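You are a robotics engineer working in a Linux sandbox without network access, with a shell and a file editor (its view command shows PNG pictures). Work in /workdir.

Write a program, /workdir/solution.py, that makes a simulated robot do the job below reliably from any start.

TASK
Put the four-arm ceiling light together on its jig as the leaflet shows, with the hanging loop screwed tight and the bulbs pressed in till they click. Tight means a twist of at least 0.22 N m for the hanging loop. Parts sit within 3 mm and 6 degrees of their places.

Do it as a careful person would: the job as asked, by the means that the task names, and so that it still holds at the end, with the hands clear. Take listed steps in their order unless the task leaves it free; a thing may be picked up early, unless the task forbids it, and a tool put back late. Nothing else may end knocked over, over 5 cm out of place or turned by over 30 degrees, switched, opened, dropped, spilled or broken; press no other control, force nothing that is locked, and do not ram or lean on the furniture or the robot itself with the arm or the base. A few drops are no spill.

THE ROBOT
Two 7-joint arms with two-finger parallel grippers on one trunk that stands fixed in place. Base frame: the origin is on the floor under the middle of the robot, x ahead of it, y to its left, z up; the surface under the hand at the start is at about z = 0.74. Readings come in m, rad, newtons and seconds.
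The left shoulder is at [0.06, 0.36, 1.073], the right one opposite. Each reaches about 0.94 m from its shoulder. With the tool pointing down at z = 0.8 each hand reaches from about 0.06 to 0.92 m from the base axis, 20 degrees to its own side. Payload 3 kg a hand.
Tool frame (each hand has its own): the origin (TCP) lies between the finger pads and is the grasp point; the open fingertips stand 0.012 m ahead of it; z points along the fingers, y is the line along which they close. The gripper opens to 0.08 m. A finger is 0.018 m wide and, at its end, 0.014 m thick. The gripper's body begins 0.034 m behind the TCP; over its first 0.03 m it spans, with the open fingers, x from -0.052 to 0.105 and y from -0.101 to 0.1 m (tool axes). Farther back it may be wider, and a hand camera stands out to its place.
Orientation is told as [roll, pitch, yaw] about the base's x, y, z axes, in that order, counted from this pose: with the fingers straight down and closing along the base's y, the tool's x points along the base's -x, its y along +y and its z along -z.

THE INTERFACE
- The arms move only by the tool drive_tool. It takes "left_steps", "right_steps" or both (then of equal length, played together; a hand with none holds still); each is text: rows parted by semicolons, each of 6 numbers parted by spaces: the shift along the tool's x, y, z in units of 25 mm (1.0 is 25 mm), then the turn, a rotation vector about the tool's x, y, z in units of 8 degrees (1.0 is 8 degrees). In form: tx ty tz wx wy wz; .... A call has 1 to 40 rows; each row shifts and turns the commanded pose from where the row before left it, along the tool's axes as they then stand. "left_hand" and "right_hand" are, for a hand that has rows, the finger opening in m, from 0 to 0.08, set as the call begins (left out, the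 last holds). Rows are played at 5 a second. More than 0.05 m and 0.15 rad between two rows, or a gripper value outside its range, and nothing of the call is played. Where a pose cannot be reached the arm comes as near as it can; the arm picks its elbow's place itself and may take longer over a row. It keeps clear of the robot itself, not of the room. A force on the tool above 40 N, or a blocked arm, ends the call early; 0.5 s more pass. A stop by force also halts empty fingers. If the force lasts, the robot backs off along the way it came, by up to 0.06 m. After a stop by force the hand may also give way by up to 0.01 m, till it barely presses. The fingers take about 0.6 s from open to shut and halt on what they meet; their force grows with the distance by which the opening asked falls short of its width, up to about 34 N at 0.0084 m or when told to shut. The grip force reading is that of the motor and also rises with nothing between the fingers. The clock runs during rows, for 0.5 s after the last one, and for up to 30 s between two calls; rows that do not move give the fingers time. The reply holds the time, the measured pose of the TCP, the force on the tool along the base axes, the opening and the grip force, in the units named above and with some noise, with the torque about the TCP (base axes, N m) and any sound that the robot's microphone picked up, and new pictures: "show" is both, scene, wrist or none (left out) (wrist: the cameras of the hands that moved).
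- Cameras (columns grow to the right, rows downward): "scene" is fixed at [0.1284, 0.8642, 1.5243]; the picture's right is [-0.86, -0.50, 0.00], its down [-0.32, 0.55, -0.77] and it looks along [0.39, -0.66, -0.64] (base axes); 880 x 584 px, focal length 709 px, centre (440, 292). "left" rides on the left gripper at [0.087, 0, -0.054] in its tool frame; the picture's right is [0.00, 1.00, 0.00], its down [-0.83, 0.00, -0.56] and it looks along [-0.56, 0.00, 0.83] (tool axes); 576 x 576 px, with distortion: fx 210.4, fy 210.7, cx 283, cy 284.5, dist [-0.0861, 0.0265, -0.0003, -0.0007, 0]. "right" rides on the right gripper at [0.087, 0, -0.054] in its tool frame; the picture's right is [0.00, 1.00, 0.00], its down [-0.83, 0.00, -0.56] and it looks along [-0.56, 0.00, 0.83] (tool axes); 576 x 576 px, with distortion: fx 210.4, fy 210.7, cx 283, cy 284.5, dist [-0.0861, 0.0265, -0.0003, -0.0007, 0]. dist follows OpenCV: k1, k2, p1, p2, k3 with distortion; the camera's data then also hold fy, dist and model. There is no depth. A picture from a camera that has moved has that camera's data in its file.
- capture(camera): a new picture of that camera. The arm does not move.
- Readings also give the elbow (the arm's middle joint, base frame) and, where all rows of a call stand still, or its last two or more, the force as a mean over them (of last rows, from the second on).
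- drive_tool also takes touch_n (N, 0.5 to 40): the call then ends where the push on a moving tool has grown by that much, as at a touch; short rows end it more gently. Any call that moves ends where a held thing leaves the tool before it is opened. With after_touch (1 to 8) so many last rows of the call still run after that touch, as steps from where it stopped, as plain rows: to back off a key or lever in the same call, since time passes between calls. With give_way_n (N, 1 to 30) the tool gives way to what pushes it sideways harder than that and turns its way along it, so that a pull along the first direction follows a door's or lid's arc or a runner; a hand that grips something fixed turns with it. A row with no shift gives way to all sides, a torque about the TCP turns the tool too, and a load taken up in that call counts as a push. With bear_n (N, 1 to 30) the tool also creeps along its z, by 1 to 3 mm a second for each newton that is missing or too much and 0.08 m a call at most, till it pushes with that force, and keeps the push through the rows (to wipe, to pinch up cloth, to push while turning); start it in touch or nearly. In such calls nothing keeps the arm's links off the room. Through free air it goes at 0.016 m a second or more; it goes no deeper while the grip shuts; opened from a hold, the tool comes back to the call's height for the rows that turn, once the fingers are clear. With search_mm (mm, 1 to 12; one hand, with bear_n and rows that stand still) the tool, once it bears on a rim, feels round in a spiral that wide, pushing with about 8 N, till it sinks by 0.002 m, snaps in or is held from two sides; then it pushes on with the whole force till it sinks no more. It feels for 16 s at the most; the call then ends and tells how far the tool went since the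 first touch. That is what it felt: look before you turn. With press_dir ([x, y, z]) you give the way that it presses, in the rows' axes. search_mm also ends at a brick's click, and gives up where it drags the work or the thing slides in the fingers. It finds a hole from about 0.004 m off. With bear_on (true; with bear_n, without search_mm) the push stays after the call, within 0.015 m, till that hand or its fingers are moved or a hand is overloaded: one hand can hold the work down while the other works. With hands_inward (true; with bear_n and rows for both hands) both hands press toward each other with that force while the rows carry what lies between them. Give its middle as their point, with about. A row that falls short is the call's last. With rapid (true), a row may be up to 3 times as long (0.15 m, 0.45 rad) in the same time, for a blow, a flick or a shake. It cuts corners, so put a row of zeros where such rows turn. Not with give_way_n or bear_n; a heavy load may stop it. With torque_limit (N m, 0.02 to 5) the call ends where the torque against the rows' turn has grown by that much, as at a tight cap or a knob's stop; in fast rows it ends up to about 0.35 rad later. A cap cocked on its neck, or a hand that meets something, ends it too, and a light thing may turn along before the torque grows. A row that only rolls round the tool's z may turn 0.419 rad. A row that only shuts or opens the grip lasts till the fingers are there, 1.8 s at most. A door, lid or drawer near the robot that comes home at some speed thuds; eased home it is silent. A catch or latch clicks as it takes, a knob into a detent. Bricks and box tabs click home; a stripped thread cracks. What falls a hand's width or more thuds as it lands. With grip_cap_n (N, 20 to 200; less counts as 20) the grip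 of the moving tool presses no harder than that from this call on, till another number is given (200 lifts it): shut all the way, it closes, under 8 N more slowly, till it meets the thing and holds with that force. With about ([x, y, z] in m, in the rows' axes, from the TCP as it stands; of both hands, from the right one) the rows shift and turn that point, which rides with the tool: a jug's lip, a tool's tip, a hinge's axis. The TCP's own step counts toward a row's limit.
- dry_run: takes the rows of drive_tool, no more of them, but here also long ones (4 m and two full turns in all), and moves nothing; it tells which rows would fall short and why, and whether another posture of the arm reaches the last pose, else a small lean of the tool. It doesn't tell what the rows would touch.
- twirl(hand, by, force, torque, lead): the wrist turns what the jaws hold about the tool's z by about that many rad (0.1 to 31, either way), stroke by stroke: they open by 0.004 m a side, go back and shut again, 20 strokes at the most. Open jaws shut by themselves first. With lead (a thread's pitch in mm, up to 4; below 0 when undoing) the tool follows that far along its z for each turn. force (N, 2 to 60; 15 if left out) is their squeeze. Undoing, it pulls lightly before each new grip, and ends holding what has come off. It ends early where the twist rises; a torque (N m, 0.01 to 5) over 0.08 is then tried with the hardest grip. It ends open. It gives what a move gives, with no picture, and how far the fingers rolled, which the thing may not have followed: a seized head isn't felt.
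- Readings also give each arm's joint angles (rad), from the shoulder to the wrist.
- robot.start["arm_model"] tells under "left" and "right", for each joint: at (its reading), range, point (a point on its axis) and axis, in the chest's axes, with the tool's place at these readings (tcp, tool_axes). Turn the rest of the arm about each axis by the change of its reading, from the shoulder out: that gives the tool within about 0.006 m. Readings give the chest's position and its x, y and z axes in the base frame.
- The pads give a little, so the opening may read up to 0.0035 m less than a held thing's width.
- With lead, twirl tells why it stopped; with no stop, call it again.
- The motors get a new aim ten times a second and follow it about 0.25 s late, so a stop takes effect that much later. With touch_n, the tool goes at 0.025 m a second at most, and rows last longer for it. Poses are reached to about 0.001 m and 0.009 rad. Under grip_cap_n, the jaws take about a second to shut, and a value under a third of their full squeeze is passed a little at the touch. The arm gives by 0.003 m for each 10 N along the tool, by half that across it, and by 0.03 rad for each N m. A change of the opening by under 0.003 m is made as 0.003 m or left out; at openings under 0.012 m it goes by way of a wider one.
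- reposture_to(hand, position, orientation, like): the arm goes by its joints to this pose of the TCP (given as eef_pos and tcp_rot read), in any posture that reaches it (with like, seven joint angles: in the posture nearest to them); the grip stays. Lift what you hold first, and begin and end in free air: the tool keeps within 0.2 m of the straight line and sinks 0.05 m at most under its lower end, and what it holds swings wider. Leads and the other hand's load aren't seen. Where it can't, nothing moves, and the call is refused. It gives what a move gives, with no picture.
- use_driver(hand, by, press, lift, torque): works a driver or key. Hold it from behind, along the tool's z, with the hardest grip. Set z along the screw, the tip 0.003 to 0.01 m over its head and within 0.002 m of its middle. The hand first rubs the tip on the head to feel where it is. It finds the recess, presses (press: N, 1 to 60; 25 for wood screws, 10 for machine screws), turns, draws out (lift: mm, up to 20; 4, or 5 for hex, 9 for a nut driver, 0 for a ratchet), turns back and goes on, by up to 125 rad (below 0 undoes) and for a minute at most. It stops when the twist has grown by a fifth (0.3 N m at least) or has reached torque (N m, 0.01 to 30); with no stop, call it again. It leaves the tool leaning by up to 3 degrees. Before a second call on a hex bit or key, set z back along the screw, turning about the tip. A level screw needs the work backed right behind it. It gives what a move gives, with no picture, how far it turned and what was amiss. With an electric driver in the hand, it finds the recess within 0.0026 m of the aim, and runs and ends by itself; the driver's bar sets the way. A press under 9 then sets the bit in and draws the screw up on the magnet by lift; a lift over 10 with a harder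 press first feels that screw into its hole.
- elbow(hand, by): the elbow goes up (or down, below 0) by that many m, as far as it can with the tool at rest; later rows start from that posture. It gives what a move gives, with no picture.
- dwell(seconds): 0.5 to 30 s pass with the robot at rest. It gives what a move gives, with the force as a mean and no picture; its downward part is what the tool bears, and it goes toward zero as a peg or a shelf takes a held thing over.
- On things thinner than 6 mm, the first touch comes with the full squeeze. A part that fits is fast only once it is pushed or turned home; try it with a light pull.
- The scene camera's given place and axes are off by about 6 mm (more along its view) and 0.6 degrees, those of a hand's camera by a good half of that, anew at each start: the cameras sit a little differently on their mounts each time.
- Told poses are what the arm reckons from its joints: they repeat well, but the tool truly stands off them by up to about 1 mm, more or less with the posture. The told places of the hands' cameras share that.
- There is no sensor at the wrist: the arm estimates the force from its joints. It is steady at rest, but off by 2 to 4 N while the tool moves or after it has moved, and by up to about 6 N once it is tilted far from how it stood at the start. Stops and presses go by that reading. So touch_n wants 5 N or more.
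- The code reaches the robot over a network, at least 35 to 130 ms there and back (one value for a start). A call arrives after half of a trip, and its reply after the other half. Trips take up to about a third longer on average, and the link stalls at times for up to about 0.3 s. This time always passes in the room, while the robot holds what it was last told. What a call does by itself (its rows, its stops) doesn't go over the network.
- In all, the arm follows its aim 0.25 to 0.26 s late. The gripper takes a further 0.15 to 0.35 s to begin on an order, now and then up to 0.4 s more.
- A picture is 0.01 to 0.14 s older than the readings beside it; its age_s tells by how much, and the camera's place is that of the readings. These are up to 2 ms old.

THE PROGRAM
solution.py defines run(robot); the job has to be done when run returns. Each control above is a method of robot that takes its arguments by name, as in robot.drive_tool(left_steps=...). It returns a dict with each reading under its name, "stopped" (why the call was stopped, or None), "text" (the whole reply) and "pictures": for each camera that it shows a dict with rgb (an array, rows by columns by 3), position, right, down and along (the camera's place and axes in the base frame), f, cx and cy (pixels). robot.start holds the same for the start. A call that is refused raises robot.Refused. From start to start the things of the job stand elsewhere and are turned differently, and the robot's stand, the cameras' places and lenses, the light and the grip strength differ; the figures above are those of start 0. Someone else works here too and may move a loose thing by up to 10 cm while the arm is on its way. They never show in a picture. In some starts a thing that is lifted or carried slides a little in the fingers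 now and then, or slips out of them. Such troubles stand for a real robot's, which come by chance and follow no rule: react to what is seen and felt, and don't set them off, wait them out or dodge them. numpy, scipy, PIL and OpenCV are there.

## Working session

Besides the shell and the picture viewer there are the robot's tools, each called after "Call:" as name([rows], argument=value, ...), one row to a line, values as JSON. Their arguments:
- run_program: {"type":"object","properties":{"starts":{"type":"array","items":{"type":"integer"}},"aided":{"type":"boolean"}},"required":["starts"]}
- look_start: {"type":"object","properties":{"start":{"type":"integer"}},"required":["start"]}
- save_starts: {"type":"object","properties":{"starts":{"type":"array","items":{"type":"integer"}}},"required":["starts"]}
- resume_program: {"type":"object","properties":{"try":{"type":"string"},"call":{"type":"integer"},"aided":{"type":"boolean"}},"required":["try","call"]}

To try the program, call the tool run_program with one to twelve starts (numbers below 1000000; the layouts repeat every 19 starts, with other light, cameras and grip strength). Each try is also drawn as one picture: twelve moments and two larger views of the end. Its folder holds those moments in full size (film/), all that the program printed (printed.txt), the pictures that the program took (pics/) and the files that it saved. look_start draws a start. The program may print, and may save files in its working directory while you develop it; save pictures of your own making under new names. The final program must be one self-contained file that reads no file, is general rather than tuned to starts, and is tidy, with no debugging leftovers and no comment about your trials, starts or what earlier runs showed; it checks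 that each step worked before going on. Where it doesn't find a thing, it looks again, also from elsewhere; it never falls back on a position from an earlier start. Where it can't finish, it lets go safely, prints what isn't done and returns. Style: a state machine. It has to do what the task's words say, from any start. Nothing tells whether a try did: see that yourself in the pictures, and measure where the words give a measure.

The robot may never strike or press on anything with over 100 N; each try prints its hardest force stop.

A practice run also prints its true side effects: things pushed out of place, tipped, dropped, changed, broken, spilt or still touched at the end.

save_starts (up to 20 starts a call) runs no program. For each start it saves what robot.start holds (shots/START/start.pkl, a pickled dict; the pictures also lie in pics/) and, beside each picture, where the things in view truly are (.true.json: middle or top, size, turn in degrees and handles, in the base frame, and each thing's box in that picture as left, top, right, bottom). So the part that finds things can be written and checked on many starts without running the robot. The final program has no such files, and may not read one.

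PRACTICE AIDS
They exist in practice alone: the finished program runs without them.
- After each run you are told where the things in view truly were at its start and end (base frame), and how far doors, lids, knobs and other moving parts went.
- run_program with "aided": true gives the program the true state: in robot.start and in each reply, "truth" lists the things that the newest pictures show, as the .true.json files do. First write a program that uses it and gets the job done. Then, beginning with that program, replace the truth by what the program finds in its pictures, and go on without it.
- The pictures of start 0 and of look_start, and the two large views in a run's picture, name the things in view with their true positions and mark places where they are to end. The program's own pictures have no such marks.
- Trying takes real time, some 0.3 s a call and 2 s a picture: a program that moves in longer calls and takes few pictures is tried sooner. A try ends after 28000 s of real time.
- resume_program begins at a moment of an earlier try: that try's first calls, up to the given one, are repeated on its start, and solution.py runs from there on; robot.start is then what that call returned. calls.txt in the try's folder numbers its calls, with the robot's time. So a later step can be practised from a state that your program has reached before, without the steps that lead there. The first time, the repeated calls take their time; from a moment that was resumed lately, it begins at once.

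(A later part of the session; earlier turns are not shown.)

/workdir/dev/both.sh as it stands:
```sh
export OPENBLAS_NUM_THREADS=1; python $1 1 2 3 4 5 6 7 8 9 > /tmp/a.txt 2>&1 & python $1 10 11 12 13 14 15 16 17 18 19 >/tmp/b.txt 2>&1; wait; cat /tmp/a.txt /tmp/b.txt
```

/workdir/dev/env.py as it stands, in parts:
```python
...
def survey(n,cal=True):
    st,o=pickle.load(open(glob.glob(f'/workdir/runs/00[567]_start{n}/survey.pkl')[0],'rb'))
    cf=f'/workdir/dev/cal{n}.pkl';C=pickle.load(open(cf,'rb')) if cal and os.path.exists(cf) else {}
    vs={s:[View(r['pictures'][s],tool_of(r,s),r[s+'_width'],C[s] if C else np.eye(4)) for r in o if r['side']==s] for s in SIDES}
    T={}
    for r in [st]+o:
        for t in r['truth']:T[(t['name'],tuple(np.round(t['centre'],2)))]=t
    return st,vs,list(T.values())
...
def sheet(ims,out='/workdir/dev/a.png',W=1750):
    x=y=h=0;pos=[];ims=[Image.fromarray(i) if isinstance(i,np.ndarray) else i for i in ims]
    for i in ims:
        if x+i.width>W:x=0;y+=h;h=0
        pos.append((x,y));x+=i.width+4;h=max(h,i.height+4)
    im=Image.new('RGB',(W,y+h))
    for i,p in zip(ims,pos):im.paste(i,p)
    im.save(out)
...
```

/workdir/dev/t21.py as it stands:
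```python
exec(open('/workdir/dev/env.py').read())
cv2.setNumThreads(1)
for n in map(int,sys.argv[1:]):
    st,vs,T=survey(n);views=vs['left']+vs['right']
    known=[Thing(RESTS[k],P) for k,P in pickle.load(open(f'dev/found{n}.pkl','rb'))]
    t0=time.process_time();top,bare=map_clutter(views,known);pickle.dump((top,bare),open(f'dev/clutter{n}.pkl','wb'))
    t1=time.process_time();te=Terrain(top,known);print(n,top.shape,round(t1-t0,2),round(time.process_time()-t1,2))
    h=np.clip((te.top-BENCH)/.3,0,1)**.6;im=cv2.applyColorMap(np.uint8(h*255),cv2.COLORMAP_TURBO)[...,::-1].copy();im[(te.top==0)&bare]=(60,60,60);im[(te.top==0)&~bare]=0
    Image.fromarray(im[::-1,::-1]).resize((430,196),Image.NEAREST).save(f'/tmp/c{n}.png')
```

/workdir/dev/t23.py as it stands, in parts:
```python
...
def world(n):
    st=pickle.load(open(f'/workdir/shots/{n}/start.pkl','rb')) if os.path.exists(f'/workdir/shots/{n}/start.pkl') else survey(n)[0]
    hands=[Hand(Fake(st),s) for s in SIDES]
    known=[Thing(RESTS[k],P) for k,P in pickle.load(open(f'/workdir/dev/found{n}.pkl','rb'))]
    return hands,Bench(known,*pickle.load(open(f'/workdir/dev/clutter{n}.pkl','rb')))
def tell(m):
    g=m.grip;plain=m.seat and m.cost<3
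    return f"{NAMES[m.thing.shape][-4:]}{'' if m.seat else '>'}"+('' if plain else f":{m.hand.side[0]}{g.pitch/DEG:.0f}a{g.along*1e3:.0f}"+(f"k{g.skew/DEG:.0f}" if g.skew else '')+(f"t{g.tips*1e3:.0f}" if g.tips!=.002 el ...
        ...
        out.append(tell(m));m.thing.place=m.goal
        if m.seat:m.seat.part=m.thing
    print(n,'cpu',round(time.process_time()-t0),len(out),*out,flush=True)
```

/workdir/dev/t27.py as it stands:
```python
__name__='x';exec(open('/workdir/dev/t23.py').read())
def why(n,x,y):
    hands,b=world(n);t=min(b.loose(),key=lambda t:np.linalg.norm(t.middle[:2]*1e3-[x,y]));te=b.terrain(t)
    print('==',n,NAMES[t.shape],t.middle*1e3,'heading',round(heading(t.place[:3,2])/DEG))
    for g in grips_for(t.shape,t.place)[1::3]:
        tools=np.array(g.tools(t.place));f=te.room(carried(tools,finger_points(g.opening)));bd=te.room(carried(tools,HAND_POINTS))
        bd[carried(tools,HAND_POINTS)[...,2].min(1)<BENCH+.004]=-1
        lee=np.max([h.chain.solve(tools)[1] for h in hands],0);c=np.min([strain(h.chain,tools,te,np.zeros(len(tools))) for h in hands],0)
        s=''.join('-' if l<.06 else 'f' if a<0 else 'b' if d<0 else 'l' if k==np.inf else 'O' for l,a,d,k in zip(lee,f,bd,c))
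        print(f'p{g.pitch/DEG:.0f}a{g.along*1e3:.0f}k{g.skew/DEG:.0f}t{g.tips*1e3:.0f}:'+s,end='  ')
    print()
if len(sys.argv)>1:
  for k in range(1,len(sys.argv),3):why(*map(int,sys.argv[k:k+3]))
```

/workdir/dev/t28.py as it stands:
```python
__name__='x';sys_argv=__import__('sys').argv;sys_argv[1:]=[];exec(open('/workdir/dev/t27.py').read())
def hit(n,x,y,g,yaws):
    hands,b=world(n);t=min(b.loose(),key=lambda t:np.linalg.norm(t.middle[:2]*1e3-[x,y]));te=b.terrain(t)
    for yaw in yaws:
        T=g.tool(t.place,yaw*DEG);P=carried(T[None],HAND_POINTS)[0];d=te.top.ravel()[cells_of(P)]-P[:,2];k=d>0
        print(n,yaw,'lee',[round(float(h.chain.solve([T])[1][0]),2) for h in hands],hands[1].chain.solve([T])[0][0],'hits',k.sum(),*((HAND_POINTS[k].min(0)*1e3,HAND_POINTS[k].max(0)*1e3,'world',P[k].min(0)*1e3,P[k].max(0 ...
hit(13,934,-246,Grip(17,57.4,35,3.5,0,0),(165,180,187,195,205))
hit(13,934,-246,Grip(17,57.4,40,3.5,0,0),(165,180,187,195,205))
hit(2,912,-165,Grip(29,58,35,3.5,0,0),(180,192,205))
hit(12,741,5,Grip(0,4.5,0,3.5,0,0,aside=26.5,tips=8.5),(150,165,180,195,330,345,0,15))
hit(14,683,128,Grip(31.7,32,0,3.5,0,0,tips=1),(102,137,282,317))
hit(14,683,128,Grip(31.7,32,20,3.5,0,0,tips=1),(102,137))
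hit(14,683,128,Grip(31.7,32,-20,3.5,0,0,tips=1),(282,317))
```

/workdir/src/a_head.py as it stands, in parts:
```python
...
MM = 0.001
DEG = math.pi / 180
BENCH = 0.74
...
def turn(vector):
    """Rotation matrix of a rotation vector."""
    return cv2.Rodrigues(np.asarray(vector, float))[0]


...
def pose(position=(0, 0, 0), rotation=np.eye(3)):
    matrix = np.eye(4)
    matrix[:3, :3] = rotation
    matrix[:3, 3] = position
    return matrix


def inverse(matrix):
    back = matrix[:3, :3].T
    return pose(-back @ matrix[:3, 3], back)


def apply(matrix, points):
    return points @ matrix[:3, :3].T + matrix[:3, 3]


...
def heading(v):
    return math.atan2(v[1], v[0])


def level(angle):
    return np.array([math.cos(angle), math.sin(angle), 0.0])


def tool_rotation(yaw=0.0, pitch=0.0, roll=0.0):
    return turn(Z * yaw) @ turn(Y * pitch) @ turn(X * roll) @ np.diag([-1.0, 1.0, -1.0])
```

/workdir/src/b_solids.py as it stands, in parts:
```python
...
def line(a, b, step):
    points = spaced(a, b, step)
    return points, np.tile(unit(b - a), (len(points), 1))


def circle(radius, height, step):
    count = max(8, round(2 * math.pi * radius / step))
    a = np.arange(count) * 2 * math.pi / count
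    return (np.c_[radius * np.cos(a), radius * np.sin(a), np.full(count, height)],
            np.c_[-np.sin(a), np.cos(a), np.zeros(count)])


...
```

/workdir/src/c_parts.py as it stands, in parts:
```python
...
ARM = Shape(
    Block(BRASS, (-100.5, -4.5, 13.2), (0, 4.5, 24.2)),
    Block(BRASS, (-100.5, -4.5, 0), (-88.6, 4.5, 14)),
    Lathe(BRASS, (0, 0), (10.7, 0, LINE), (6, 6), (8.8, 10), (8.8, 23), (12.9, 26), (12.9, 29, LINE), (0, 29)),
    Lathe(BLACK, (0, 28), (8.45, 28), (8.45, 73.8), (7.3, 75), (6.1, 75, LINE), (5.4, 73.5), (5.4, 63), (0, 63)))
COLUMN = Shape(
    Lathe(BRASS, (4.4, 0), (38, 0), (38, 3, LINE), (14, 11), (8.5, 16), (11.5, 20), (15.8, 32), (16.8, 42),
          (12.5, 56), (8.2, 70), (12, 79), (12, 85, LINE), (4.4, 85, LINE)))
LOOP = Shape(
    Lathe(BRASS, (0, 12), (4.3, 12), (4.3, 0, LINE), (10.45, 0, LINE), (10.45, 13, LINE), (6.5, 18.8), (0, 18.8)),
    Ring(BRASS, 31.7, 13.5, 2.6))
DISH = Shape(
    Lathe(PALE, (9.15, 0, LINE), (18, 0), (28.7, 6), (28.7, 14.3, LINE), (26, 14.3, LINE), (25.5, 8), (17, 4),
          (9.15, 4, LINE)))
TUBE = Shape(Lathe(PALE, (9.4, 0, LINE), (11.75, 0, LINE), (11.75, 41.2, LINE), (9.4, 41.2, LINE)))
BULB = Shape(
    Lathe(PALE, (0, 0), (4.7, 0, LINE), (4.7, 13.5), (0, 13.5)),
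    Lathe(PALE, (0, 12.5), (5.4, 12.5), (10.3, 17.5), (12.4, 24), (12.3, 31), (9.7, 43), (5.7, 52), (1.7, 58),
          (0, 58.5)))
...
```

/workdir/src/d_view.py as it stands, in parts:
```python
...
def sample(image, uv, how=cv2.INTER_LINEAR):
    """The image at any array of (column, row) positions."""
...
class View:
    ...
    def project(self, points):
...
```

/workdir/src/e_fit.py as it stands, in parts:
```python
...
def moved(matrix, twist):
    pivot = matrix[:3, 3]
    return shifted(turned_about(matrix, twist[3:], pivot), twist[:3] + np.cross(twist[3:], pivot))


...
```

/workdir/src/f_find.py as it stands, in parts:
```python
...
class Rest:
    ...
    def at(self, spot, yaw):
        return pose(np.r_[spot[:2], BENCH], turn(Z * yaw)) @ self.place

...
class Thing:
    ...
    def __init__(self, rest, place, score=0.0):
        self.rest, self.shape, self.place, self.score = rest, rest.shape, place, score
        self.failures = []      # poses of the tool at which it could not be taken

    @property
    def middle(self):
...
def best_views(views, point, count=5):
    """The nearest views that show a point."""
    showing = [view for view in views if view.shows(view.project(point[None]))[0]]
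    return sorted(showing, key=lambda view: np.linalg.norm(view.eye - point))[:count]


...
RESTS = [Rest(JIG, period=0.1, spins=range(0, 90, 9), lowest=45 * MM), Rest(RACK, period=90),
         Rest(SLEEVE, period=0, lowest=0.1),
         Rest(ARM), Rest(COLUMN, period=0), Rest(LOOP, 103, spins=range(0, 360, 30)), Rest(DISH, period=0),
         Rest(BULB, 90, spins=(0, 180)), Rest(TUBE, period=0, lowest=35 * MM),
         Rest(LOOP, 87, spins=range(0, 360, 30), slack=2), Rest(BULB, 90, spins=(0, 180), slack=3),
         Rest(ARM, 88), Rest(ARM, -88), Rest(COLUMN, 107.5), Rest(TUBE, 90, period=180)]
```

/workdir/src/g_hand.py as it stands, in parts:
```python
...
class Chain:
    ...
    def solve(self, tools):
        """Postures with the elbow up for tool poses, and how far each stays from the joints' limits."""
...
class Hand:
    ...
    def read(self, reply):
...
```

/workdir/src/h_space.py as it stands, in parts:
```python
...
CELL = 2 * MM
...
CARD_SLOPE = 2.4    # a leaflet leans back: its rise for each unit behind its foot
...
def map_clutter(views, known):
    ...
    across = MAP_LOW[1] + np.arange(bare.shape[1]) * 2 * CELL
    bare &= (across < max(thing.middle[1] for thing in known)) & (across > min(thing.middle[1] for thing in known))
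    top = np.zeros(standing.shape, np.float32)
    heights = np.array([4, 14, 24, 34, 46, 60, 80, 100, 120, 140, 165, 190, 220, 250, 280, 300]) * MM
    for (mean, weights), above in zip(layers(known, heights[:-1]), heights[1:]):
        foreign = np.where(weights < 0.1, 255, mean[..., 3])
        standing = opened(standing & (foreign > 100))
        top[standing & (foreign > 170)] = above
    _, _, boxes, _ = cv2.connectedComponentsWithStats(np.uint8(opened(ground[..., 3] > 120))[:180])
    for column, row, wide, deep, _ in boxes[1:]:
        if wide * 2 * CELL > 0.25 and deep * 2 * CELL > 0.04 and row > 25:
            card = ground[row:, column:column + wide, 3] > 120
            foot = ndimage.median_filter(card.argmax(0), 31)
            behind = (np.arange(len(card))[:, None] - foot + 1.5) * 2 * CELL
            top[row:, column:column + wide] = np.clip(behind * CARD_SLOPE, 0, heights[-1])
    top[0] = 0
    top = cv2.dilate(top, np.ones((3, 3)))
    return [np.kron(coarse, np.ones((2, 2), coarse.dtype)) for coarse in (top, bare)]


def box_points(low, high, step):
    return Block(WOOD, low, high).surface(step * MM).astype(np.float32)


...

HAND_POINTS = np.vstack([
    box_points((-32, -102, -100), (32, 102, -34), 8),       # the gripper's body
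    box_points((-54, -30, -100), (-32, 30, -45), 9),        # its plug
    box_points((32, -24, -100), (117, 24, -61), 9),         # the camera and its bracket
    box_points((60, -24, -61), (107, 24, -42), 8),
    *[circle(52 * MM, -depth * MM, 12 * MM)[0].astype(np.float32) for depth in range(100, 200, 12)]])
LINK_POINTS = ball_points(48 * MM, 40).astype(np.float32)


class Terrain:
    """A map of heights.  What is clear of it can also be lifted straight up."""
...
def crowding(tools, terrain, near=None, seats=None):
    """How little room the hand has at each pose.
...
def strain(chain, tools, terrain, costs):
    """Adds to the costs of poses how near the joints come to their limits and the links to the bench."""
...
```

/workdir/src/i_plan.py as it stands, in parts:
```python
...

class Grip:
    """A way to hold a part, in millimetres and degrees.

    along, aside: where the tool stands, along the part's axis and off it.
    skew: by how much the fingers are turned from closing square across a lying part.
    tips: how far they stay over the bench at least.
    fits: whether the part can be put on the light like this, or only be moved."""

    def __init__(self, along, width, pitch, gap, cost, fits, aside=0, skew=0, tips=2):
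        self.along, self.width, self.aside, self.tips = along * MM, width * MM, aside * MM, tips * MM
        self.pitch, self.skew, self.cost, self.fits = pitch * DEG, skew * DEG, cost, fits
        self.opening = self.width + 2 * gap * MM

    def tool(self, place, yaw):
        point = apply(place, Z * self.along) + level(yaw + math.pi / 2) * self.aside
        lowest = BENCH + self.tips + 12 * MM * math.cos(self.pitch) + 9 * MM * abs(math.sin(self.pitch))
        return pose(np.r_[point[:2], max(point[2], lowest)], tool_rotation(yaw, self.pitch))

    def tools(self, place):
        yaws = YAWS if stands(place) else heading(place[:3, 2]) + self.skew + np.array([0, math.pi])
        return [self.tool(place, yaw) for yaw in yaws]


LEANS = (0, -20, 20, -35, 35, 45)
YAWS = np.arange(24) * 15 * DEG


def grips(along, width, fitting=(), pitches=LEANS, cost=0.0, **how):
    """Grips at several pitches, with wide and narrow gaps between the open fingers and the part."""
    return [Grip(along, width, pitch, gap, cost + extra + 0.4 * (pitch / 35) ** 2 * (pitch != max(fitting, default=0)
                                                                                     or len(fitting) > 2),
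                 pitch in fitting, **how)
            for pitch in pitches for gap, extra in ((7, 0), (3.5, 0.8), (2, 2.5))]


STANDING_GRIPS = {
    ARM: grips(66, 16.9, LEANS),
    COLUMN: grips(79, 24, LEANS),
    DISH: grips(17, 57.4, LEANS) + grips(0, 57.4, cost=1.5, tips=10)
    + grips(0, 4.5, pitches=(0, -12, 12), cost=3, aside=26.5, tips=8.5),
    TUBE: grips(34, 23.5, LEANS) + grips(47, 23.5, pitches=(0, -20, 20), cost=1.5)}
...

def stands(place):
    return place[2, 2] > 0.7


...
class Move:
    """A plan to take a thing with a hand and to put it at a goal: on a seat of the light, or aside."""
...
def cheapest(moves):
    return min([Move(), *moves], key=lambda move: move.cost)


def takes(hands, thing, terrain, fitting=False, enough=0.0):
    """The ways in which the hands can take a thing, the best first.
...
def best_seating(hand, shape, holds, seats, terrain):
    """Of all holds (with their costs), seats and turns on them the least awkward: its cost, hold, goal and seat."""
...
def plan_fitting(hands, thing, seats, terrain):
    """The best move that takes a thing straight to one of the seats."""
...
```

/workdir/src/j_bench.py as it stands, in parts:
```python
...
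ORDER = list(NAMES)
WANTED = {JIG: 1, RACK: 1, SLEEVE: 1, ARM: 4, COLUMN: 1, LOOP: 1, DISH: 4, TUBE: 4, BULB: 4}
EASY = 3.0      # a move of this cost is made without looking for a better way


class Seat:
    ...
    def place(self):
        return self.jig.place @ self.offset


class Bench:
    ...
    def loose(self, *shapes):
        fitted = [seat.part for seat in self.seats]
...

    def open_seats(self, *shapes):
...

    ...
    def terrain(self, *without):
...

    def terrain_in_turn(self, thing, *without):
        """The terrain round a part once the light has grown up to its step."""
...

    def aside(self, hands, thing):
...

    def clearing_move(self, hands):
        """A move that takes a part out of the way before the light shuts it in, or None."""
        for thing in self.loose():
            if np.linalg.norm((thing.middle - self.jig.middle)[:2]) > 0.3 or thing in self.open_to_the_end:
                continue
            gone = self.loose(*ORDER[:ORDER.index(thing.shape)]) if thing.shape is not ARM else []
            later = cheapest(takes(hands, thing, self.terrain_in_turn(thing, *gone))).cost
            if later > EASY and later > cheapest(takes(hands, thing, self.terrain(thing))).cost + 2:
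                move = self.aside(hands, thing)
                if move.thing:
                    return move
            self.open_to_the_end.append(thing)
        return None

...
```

View /workdir/dev/a.png

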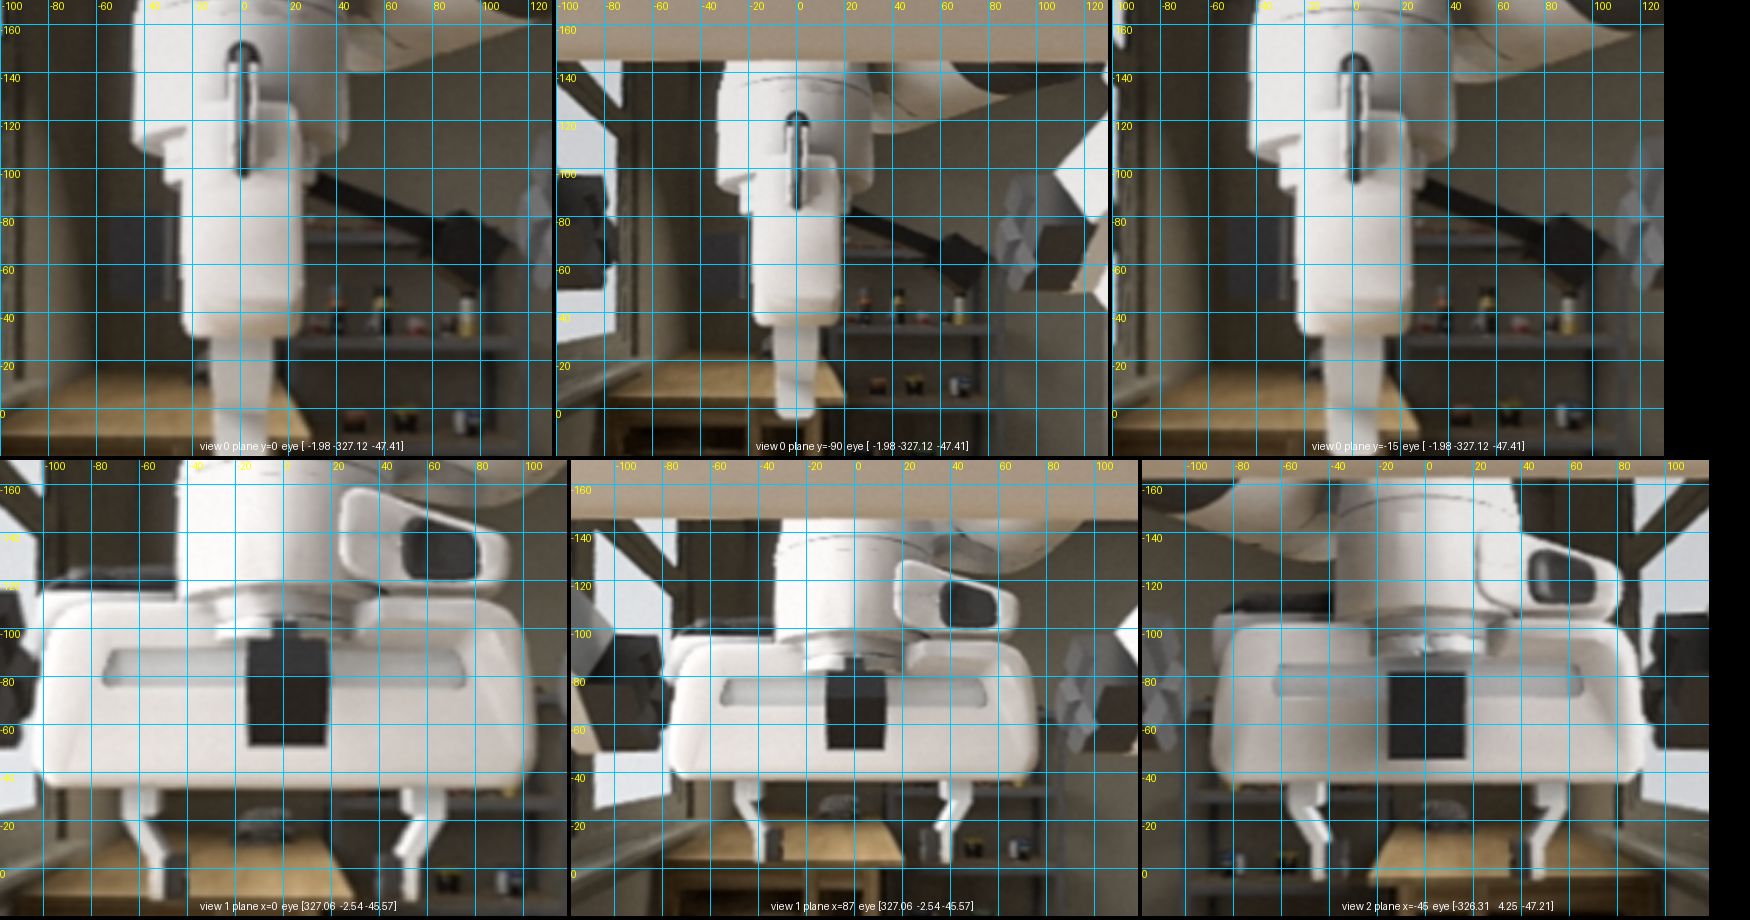

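```bash
cd /workdir; python - <<'E'
s=open('/workdir/src/h_space.py').read()
a=s.index("HAND_POINTS = ");b=s.index("LINK_POINTS =")
s=s[:a]+'''HAND_POINTS = np.vstack([
    box_points((-21, -102, -70), (21, 102, -34), 6),        # the gripper's body
    box_points((-24, -101, -160), (24, 101, -70), 10),
    box_points((-26, -50, -65), (26, 50, -36), 8),
    box_points((-32, -40, -105), (32, 40, -65), 10),
    box_points((-54, -18, -84), (-26, 18, -44), 7),         # its plug
    box_points((32, -8, -98), (76, 8, -70), 7),             # the camera's bracket
    box_points((76, -15, -85), (114, 15, -48), 7),          # the camera
    *[circle(48 * MM, -depth * MM, 12 * MM)[0].astype(np.float32) for depth in range(104, 200, 12)]])
'''+s[b:]
open('/workdir/src/h_space.py','w').write(s)

s=open('/workdir/src/i_plan.py').read()
a=s.index("class Grip");b=s.index("def stands")
s=s[:a]+'''class Grip:
    """A way to hold a part, in millimetres and degrees.

    along, aside: where the tool stands, along the part's axis and off it.
    skew: by how much the fingers are turned from closing square across a lying part.
    tips: how far they stay over the bench at least.
    fits: whether the part can be put on the light like this, or only be moved."""

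    def __init__(self, along, width, pitch, gap, cost, fits, aside=0, skew=0, tips=2):
        self.along, self.width, self.aside, self.tips = along * MM, width * MM, aside * MM, tips * MM
        self.pitch, self.skew, self.cost, self.fits = pitch * DEG, skew * DEG, cost, fits
        self.opening = min(self.width + 2 * gap * MM, 0.08)

    def tool(self, place, yaw):
        point = apply(place, Z * self.along) + level(yaw + math.pi / 2) * self.aside
        lowest = BENCH + self.tips + 12 * MM * math.cos(self.pitch) + 9 * MM * abs(math.sin(self.pitch))
        return pose(np.r_[point[:2], max(point[2], lowest)], tool_rotation(yaw, self.pitch))

    def tools(self, place):
        yaws = YAWS if stands(place) else heading(place[:3, 2]) + self.skew + np.array([0, math.pi])
        return [self.tool(place, yaw) for yaw in yaws]


LEANS = (0, -20, 20, -35, 35, 45)
SLIGHT = (0, -12, 12)
YAWS = np.arange(24) * 15 * DEG


def grips(along, width, cost=0.0, pitches=LEANS, fitting=(), **how):
    """Grips at several pitches, with wide and narrow gaps between the open fingers and the part."""
    upright = fitting[0] if fitting else 0
    return [Grip(along, width, pitch, gap, cost + extra + 0.4 * ((pitch - upright * (pitch in fitting)) / 35) ** 2,
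                 pitch in fitting, **how)
            for pitch in pitches for gap, extra in ((7, 0), (3.5, 0.8), (2, 2.5))]


def mirrored(along, width, cost, pitches=LEANS, aside=0, skew=0, square=0, tips=2):
    return [grip for sign in (-1, 1)
            for grip in grips(along, width, cost, pitches, aside=sign * aside, skew=square + sign * skew, tips=tips)]


STANDING_GRIPS = {
    ARM: grips(66, 16.9, fitting=LEANS),
    COLUMN: grips(79, 24, fitting=LEANS),
    DISH: (grips(17, 57.4, fitting=LEANS)
           + grips(0, 57.4, 1.5, tips=10)                   # over a leg of the jig
           + mirrored(0, 4.5, 3, SLIGHT, aside=26.5, tips=10)),     # by the wall
    TUBE: grips(34, 23.5, fitting=LEANS) + grips(47, 23.5, 1.5, (0, -20, 20))}
LYING_GRIPS = {
    ARM: grips(62, 16.9) + grips(18, 17.6, 1),
    COLUMN: grips(42, 33.6, fitting=(45,)),
    TUBE: grips(30, 23.5, fitting=(45,)) + grips(20.6, 41.2, 1.5, skew=90),
    LOOP: (grips(8, 20.9, fitting=(45,)) + mirrored(6, 25, 1.5, skew=25)
           + grips(4, 20.9, 3, tips=10) + mirrored(4, 25, 4, skew=25, tips=10)
           + grips(31.7, 32.2, 2, SLIGHT, tips=1) + mirrored(31.7, 32.2, 2, SLIGHT, skew=35, tips=1)    # by the ring
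           + grips(24, 47.8, 3, skew=90, tips=1)),          # end to end
    BULB: (grips(29, 24.8, fitting=(45, 35)) + mirrored(28, 31, 1.5, skew=25) + grips(27, 24.8, 3, tips=10)
           + grips(3, 9.4, 2)                               # by the cap
           + grips(29.2, 58.5, 2.5, skew=90) + mirrored(29.2, 58.5, 4, skew=10, square=90)
           + mirrored(29.2, 73, 5, aside=7, skew=90))}


'''+s[b:]
open('/workdir/src/i_plan.py','w').write(s)

s=open('/workdir/src/j_bench.py').read()
a=s.index("    def clearing_move")
s=s[:a]+'''    def freeing_move(self, hands, thing, cost):
        """A move that sets aside a neighbour which makes a part hard or impossible to take, or None."""
        near = sorted((other for other in self.loose() if other is not thing and other.set_aside < 2),
                      key=lambda other: np.linalg.norm(other.middle - thing.middle))
        near = [other for other in near if np.linalg.norm(other.middle - thing.middle) < 0.19]
        for gone in [[other] for other in near] + [near] * (len(near) > 1):
            freed = cheapest(takes(hands, thing, self.terrain(thing, *near if len(near) == 1 else gone))).cost
            if freed + EASY < cost:
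                move = cheapest(self.aside(hands, other) for other in gone)
                if freed + move.cost + 1 < cost:
                    return move
        return None

    def aside_or_freeing(self, hands, thing):
        move = self.aside(hands, thing)
        return (self.freeing_move(hands, thing, move.cost) if move.cost > HARD else None) or move

    def clearing_move(self, hands):
        """A move that takes a part out of the way before the light shuts it in, or None."""
        for thing in self.loose():
            if np.linalg.norm((thing.middle - self.jig.middle)[:2]) > 0.3 or thing in self.open_to_the_end:
                continue
            gone = self.loose(*ORDER[:ORDER.index(thing.shape)]) if thing.shape is not ARM else []
            later = cheapest(takes(hands, thing, self.terrain_in_turn(thing, *gone))).cost
            if later > EASY:
                move = self.aside_or_freeing(hands, thing)
                if move.cost < later:
                    return move
            self.open_to_the_end.append(thing)
        return None

    def fitting_move(self, hands):
        """The best move for the step that the light has come to: it fits a part or helps to."""
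        shape = self.open_seats()[0].shape
        seats, parts = self.open_seats(shape), self.loose(shape)
        direct = Move()
        for thing in parts:
            direct = cheapest([direct, plan_fitting(hands, thing, seats, self.terrain(thing))])
            if direct.cost < EASY / 2:
                break
        if direct.cost < EASY:
            return direct
        relay = cheapest(self.aside_or_freeing(hands, thing) for thing in parts if thing.set_aside < 3)
        return direct if direct.cost < relay.cost + 2 else relay
'''
s=s.replace("*near if len(near) == 1 else gone","*gone")
s=s.replace("without looking for a better way\n","without looking for a better way\nHARD = 6.0      # over this cost, neighbours are moved to make room\n")
open('/workdir/src/j_bench.py','w').write(s)
s=open('/workdir/src/f_find.py').read()
s=s.replace("could not be taken\n","could not be taken\n        self.set_aside = 0      # how often it has been put down elsewhere\n")
open('/workdir/src/f_find.py','w').write(s)
s=open('/workdir/dev/t23.py').read()
s=s.replace("        if m.seat:m.seat.part=m.thing\n","        if m.seat:m.seat.part=m.thing\n        else:m.thing.set_aside+=1\n").replace('''+(f"t{g''','''+(f"s{g.aside*1e3:.0f}" if g.aside else '')+(f"t{g''').replace("plain=m.seat and m.cost<3","plain=m.cost<3")
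open('/workdir/dev/t23.py','w').write(s)
E
bash dev/both.sh dev/t23.py
```

```text
1 cpu 15 24 arm> dish> dish> tube> arm arm arm arm lumn loop dish dish dish dish tube tube tube tube bulb bulb bulb> bulb bulb>:r45a28k-25:4.2 bulb
2 cpu 13 22 dish>:l0a0s26t10:5.2 tube> arm arm arm arm lumn loop dish dish dish dish tube tube tube tube bulb bulb>:r0a3:3.2 bulb bulb>:r35a28k25:3.2 bulb STUCK bulb[array([ 912., -165.,  752.])]
3 cpu 16 24 dish> tube> tube> tube> arm arm arm arm lumn loop> loop dish dish dish dish tube tube tube tube bulb bulb bulb:r35a29:3.0 bulb> bulb
4 cpu 11 21 loop>:l45a24k90t1g3:8.9 dish> arm arm arm arm lumn loop dish dish dish dish tube tube tube tube bulb bulb bulb bulb> bulb
5 cpu 12 23 dish> tube> arm arm arm arm lumn loop dish dish dish dish tube tube tube tube bulb bulb> bulb bulb> bulb bulb>:r0a3:3.9 bulb
6 cpu 9 21 loop>:l-20a4t10:14.1 bulb> arm arm arm arm lumn loop dish dish dish dish tube tube tube tube bulb bulb bulb bulb> bulb
7 cpu 11 23 dish>:r12a0s26t10:4.7 tube> arm arm arm arm lumn loop dish dish dish dish tube tube tube tube bulb bulb> bulb bulb> bulb bulb> bulb
8 cpu 15 26 dish>:r12a0s-26t10:4.1 tube> tube> arm arm arm arm lumn loop> loop dish dish dish dish tube tube tube tube bulb> bulb bulb> bulb bulb> bulb bulb>:r-20a29g3:5.0 bulb
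9 cpu 8 22 bulb>:l0a28k-25:3.2 tube> tube> arm arm arm arm lumn loop> loop dish dish dish dish tube tube tube tube bulb bulb bulb bulb
10 cpu 15 23 dish> bulb>:r0a29k90:4.7 tube> arm arm arm arm lumn loop dish dish dish dish>:r45a17:4.2 dish tube tube tube tube bulb bulb bulb bulb> bulb
11 cpu 16 24 dish> dish>:r20a17g3:4.1 loop>:l-20a4k-25t10:6.8 arm arm arm arm lumn loop dish dish dish dish tube tube tube tube bulb bulb> bulb bulb> bulb bulb>:r20a29k90:4.5 bulb
12 cpu 11 23 dish>:l0a17:3.6 tube> arm arm arm arm lumn loop> loop dish dish dish dish> dish tube tube tube tube bulb bulb bulb:r45a29:3.0 bulb> bulb
13 cpu 16 25 arm> bulb> tube>:l0a34:3.5 arm arm arm arm lumn loop> loop dish dish dish tube> dish:r35a17:12.0 tube tube tube tube bulb bulb bulb> bulb bulb>:r20a29k90:3.8 bulb
14 cpu 15 25 loop>:l0a32t1g3:6.1 bulb> bulb> tube> tube>:r-20a47:3.4 tube> arm arm arm arm lumn loop dish dish dish dish tube tube tube tube bulb bulb bulb bulb>:r0a29k100:6.3 bulb
15 cpu 17 24 dish>:l0a0s26t10:5.2 dish> bulb>:l35a29k100:7.6 arm arm arm arm:l20a66:4.0 lumn loop dish dish dish dish tube tube tube tube bulb bulb bulb bulb>:r20a29k90:7.7 bulb>:r45a29:4.6 bulb>:r45a29:4.6 STUCK bulb[array([ 620., -180.,  752.])]
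16 cpu 12 22 dish> bulb> tube> arm arm arm arm lumn loop dish dish dish dish tube tube tube tube bulb bulb bulb bulb>:r20a3:3.8 bulb
17 cpu 17 22 arm arm arm arm> arm lumn loop dish dish dish dish:r45a17:3.2 tube tube tube tube:r45a34:3.8 bulb bulb> bulb bulb> bulb bulb> bulb
18 cpu 15 20 arm arm arm arm lumn loop dish dish dish dish:r45a17:5.1 tube tube tube tube bulb bulb bulb>:r20a28k25:3.2 bulb bulb>:r20a28k-25:3.5 bulb
19 cpu 16 23 bulb> arm arm arm arm> arm lumn loop dish dish dish dish tube tube tube tube bulb bulb>:r0a28k25:3.0 bulb bulb>:r0a29k90:3.6 bulb bulb>:r45a28k-25:5.8 bulb
```

```bash
cd /workdir; cat > dev/t31.py <<'E'
__name__='x';exec(open('/workdir/dev/t23.py').read())
for n in map(int,sys.argv[1:]):
    hands,b=world(n)
    for s in b.seats[:14]:
        t=b.loose(s.shape)[0];t.place=s.place;s.part=t
    B=b.loose(BULB);S=b.open_seats(BULB);P=RESTS[7].at([.5,0],0);out=[]
    for s in S:
        r=[]
        for others in ([],[o for o in S if o is not s]):
            te=Terrain(b.clutter,[t for t in b.things if t not in B]+others)
            for p in (45,35):
                G=inverse(Grip(29,25,p,7,0,1).tool(P,heading(P[:3,2])))@P
                r.append(min(best_seating(h,BULB,[(0,G)],[s],te)[0] for h in hands))
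        out.append(' '.join(f'{x:4.1f}' for x in r))
    print(n,' | '.join(out))
E
bash dev/both.sh dev/t31.py
```

```text
1  0.2  0.2  0.2  0.2 |  0.1  0.1  0.1  0.1 |  0.1  0.1  0.1  0.1 |  0.2  0.2  0.2  0.2
2  0.2  0.2  0.2  0.2 |  0.1  0.1  0.1  0.1 |  0.1  0.1  0.1  0.1 |  0.3  0.3  0.3  0.3
3  0.3  0.3  0.3  0.3 |  0.1  0.1  0.1  0.1 |  0.1  0.1  0.1  0.1 |  0.2  0.2  0.2  0.2
4  0.6  0.6  0.6  0.6 |  0.1  0.1  0.1  0.1 |  0.1  0.1  0.1  0.1 |  0.6  0.4  0.6  0.4
5  0.5  0.3  0.5  0.3 |  0.1  0.1  0.1  0.1 |  0.1  0.1  0.1  0.1 |  0.2  0.2  0.2  0.2
6  0.6  0.5  0.6  0.5 |  0.1  0.1  0.1  0.1 |  0.1  0.1  0.1  0.1 |  0.3  0.3  0.3  0.3
7  0.3  0.2  0.3  0.2 |  0.1  0.1  0.1  0.1 |  0.1  0.1  0.1  0.1 |  0.2  0.2  0.2  0.2
8  0.1  0.1  0.1  0.1 |  0.1  0.1  0.1  0.1 |  0.1  0.1  0.1  0.1 |  0.2  0.2  0.2  0.2
9  0.2  0.2  0.2  0.2 |  0.1  0.1  0.1  0.1 |  0.1  0.1  0.1  0.1 |  0.2  0.2  0.2  0.2
10  0.2  0.2  0.2  0.2 |  0.1  0.1  0.1  0.1 |  0.1  0.1  0.1  0.1 |  0.2  0.2  0.2  0.2
11  0.1  0.2  0.1  0.2 |  0.1  0.1  0.1  0.1 |  0.1  0.1  0.1  0.1 |  0.2  0.2  0.2  0.2
12  0.2  0.2  0.2  0.2 |  0.1  0.1  0.1  0.1 |  0.1  0.1  0.1  0.1 |  0.3  0.2  0.3  0.2
13  0.2  0.2  0.2  0.2 |  0.1  0.1  0.1  0.1 |  0.1  0.1  0.1  0.1 |  0.3  0.3  0.3  0.3
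14  0.3  0.2  0.3  0.2 |  0.1  0.1  0.1  0.1 |  0.1  0.1  0.1  0.1 |  0.3  0.2  0.3  0.2
15  inf  4.6  inf  4.6 |  0.1  0.1  0.1  0.1 |  0.1  0.1  0.1  0.1 |  0.2  0.3  0.2  0.3
16  0.2  0.2  0.2  0.2 |  0.1  0.1  0.1  0.1 |  0.1  0.1  0.1  0.1 |  0.3  0.3  0.3  0.3
17  0.3  0.3  0.3  0.3 |  0.1  0.1  0.1  0.1 |  0.1  0.1  0.1  0.1 |  0.3  0.3  0.3  0.3
18  0.3  0.3  0.3  0.3 |  0.1  0.1  0.1  0.1 |  0.1  0.1  0.1  0.1 |  0.4  0.3  0.4  0.3
19  0.2  0.2  0.2  0.2 |  0.1  0.1  0.1  0.1 |  0.1  0.1  0.1  0.1 |  0.2  0.2  0.2  0.2
```

```bash
cd /workdir; cat > dev/t32.py <<'E'
__name__='x';exec(open('/workdir/dev/t23.py').read())
ims=[]
for n in (15,17):
    hands,b=world(n)
    for s in b.seats[:14]:
        t=b.loose(s.shape)[0];t.place=s.place;s.part=t
    B=b.loose(BULB);s=b.open_seats(BULB)[0];P=RESTS[7].at([.5,0],0);te=b.terrain(*B)
    for p in (45,35):
      G=inverse(Grip(29,25,p,7,0,1).tool(P,heading(P[:3,2])))@P
      tools=np.array([s.place@pose(rotation=turn(Z*y))@inverse(G) for y in YAWS])
      print(n,p,[round(math.atan2(-T[0,1],T[1,1])/DEG) for T in tools][:3])
      for h in hands:
        lee=h.chain.solve(tools)[1];cr=crowding(tools,te,seats=np.array([s.place[:3,3]]*24));c=strain(h.chain,tools,te,np.zeros(24))
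        print(''.join('-' if l<.06 else 'b' if d==np.inf else 'l' if k==np.inf else str(min(9,int(k+d))) for l,d,k in zip(lee,cr,c)))
    h=np.clip((te.top-BENCH)/.3,0,1)**.6;im=cv2.applyColorMap(np.uint8(h*255),cv2.COLORMAP_TURBO)[...,::-1].copy()
    ims.append(im[::-1,::-1][:,100:700].copy())
sheet(ims)
E
python dev/t32.py
```

```text
15 45 [-45, -30, -15]
bb--bbb------------bbbbb
-----bb-----------------
15 35 [-45, -30, -15]
4b------------------bbbb
------------------------
17 45 [-45, -30, -15]
1b--bbb------------bbb20
-----bb-----------------
17 35 [-45, -30, -15]
0b------------------bb40
------------------------
```

View /workdir/dev/a.png

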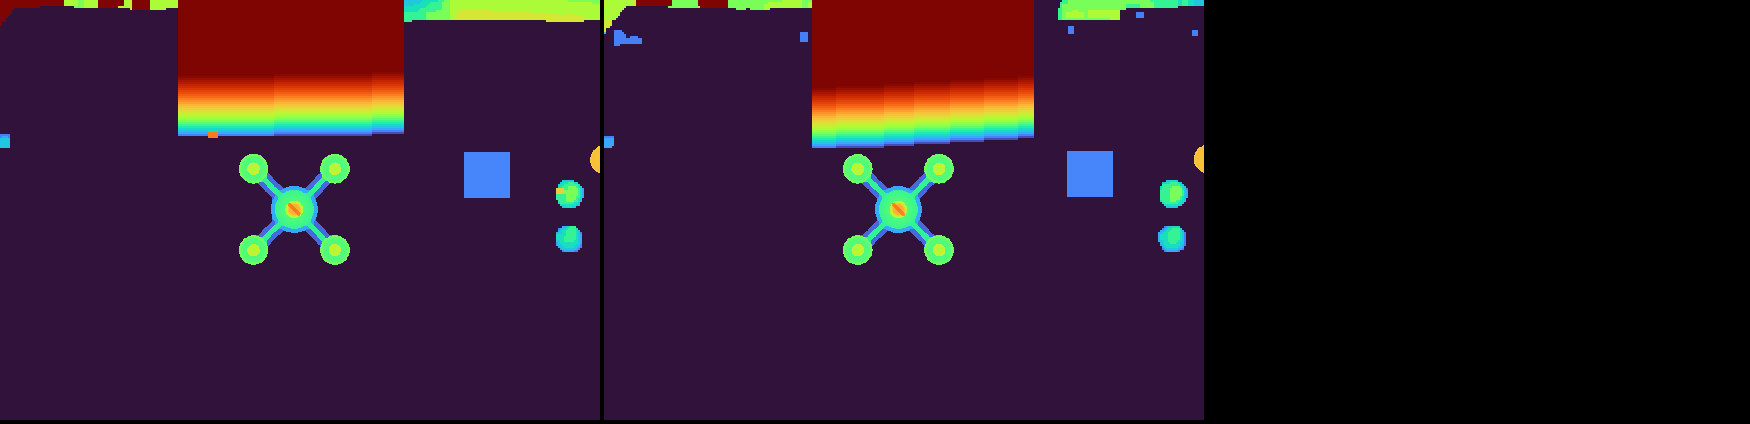

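```bash
cd /workdir; python - <<'E'
s=open('/workdir/src/h_space.py').read()
s=s.replace("""    _, _, boxes, _ = cv2.conn""","""    top = cv2.morphologyEx(top, cv2.MORPH_OPEN, np.ones((3, 3)))
    _, _, boxes, _ = cv2.conn""")
s=s.replace("""            card = ground[row:, column:column + wide, 3] > 120
            foot = ndimage.median_filter(card.argmax(0), 31)
            behind = (np.arange(len(card))[:, None] - foot + 1.5) * 2 * CELL
            top[row:, column:column + wide] = np.clip(behind * CARD_SLOPE, 0, heights[-1])
""","""            area = slice(row - 2, None), slice(column, column + wide)
            card = ground[area][..., 3] > 120
            behind = (np.arange(len(card))[:, None] - ndimage.median_filter(card.argmax(0), 31) + 0.5) * 2 * CELL
            top[area] = np.clip(behind * CARD_SLOPE, 0, heights[-1])
""")
open('/workdir/src/h_space.py','w').write(s)
E
bash dev/both.sh dev/t21.py > /dev/null; python dev/t27.py 2 912 -165 | tr ' ' '\n' | grep -v ':--' | tr '\n' ' '; cat > dev/t33.py <<'E'
__name__='x';sys_argv=__import__('sys').argv;sys_argv[1:]=[];exec(open('/workdir/dev/t28.py').read().split('hit(13')[0])
for aside in (0,7,-7):
  for p in (30,35,40):hit(2,912,-165,Grip(29,58,p,3.5,0,0,aside=aside),(192,202))
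st,vs,T=survey(2);views=vs['left']+vs['right'];ims=[]
for v in best_views(views,np.array([.88,-.1,.74]),4):
    g=np.stack(np.meshgrid(np.arange(.98,.80,-.0005),np.arange(0,-.21,-.0005),[BENCH],indexing='ij'),-1)[:,:,0]
    im=Image.fromarray(sample(v.rgb,v.project(g),cv2.INTER_CUBIC));d=ImageDraw.Draw(im);d.line([(160,0),(160,400)],fill='cyan');d.line([(0,250),(420,250)],fill='cyan');d.text((0,0),str(v.eye*1e3));ims.append(im)
sheet(ims)
E
python dev/t33.py
```

```text
== 2 bulb [ 911.8  -164.8   752.41] heading 102                                  p-35a29k90t2:-b  p35a29k90t2:b-      p-35a29k80t2:-b  p35a29k80t2:b-      p-35a29k100t2:-b  p35a29k100t2:b-      p-35a29k-90t2:b-  p35a29k-90t2:-b      p-35a29k90t2:-b  p35a29k90t2:b-    2 192 lee [-1.0, 0.12] [ 0.23  1.49  0.    0.62 -0.02  0.51 -3.11] hits 32 [  -9.   -102.    -59.71] [ 21. -90. -34.] world [866.36 -76.64 781.84] [894.27 -64.91 819.11] 54
2 202 lee [-1.0, 0.08] [ 0.22  1.5   0.    0.58  0.16  0.54 -3.42] hits 4 [  21.   -102.    -39.14] [ 21. -96. -34.] world [872.33 -76.43 796.84] [876.96 -69.91 801.29] 15
2 192 lee [-1.0, 0.23] [ 0.22  1.43  0.    0.78 -0.03  0.33 -3.1 ] hits 23 [  -9.   -102.    -49.43] [ 21. -96. -34.] world [864.33 -76.61 779.68] [889.62 -65.63 809.53] 44
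2 202 lee [-1.0, 0.14] [ 0.23  1.43  0.    0.75  0.26  0.36 -3.51] hits 2 [  21. -102.  -34.] [ 21. -96. -34.] world [871.48 -76.77 796.89] [873.73 -71.21 796.89] 6
2 192 lee [-1.0, 0.08] [ 0.22  1.42  0.    0.85 -0.05  0.18 -3.08] hits 21 [  -9.   -102.    -49.43] [ 21. -96. -34.] world [863.74 -77.   777.24] [886.22 -66.35 808.34] 35
2 202 lee [-1.0, -0.0] [ 0.24  1.42  0.    0.82  0.41  0.23 -3.65] hits 0
2 192 lee [-1.0, 0.12] [ 0.22  1.49  0.    0.62 -0.01  0.51 -3.13] hits 20 [  -3.   -102.    -59.71] [  21. -102.  -34.] world [870.39 -76.61 784.84] [893.23 -71.75 819.11] 54
2 202 lee [-1.0, -0.01] [ 0.21  1.55  0.    0.49  0.16  0.58 -3.42] hits 1 [  21. -102.  -34.] [  21. -102.  -34.] world [877.34 -76.4  796.84] [877.34 -76.4  796.84] 15
2 192 lee [-1.0, 0.23] [ 0.22  1.43  0.    0.78 -0.01  0.33 -3.12] hits 14 [  -3.   -102.    -49.43] [  21. -102.  -34.] world [870.59 -76.56 783.12] [889.82 -72.48 809.53] 44
2 202 lee [-1.0, 0.13] [ 0.22  1.45  0.    0.73  0.26  0.37 -3.52] hits 0
2 192 lee [-1.0, 0.08] [ 0.22  1.42  0.    0.85 -0.02  0.18 -3.11] hits 11 [   3.   -102.    -49.43] [  21. -102.  -34.] world [869.71 -76.75 784.95] [886.43 -73.2  808.34] 35
2 202 lee [-1.0, -0.01] [ 0.23  1.43  0.    0.8   0.41  0.24 -3.66] hits 0
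2 192 lee [-1.0, 0.11] [ 0.23  1.49  0.    0.61 -0.03  0.51 -3.1 ] hits 43 [  -9.   -102.    -59.71] [ 21. -84. -34.] world [864.91 -76.75 781.84] [894.06 -58.06 819.11] 54
2 202 lee [-1.0, 0.13] [ 0.23  1.48  0.    0.63  0.16  0.52 -3.41] hits 6 [  15.   -102.    -39.14] [ 21. -90. -34.] world [871.77 -76.49 793.84] [876.59 -63.42 801.29] 15
2 192 lee [-1.0, 0.23] [ 0.23  1.43  0.    0.77 -0.04  0.33 -3.08] hits 32 [  -9.   -102.    -49.43] [ 21. -84. -34.] world [864.12 -76.39 779.68] [890.65 -58.78 809.53] 44
2 202 lee [-1.0, 0.15] [ 0.24  1.42  0.    0.78  0.25  0.35 -3.5 ] hits 2 [ 21. -96. -34.] [ 21. -90. -34.] world [871.11 -75.85 796.89] [873.36 -70.28 796.89] 6
2 192 lee [-1.0, 0.08] [ 0.23  1.42  0.    0.84 -0.07  0.18 -3.06] hits 28 [ -15.   -102.    -49.43] [ 21. -90. -34.] world [859.04 -76.98 773.38] [886.01 -59.5  808.34] 35
2 202 lee [-1.0, 0.01] [ 0.25  1.41  0.    0.83  0.4   0.22 -3.64] hits 0
```

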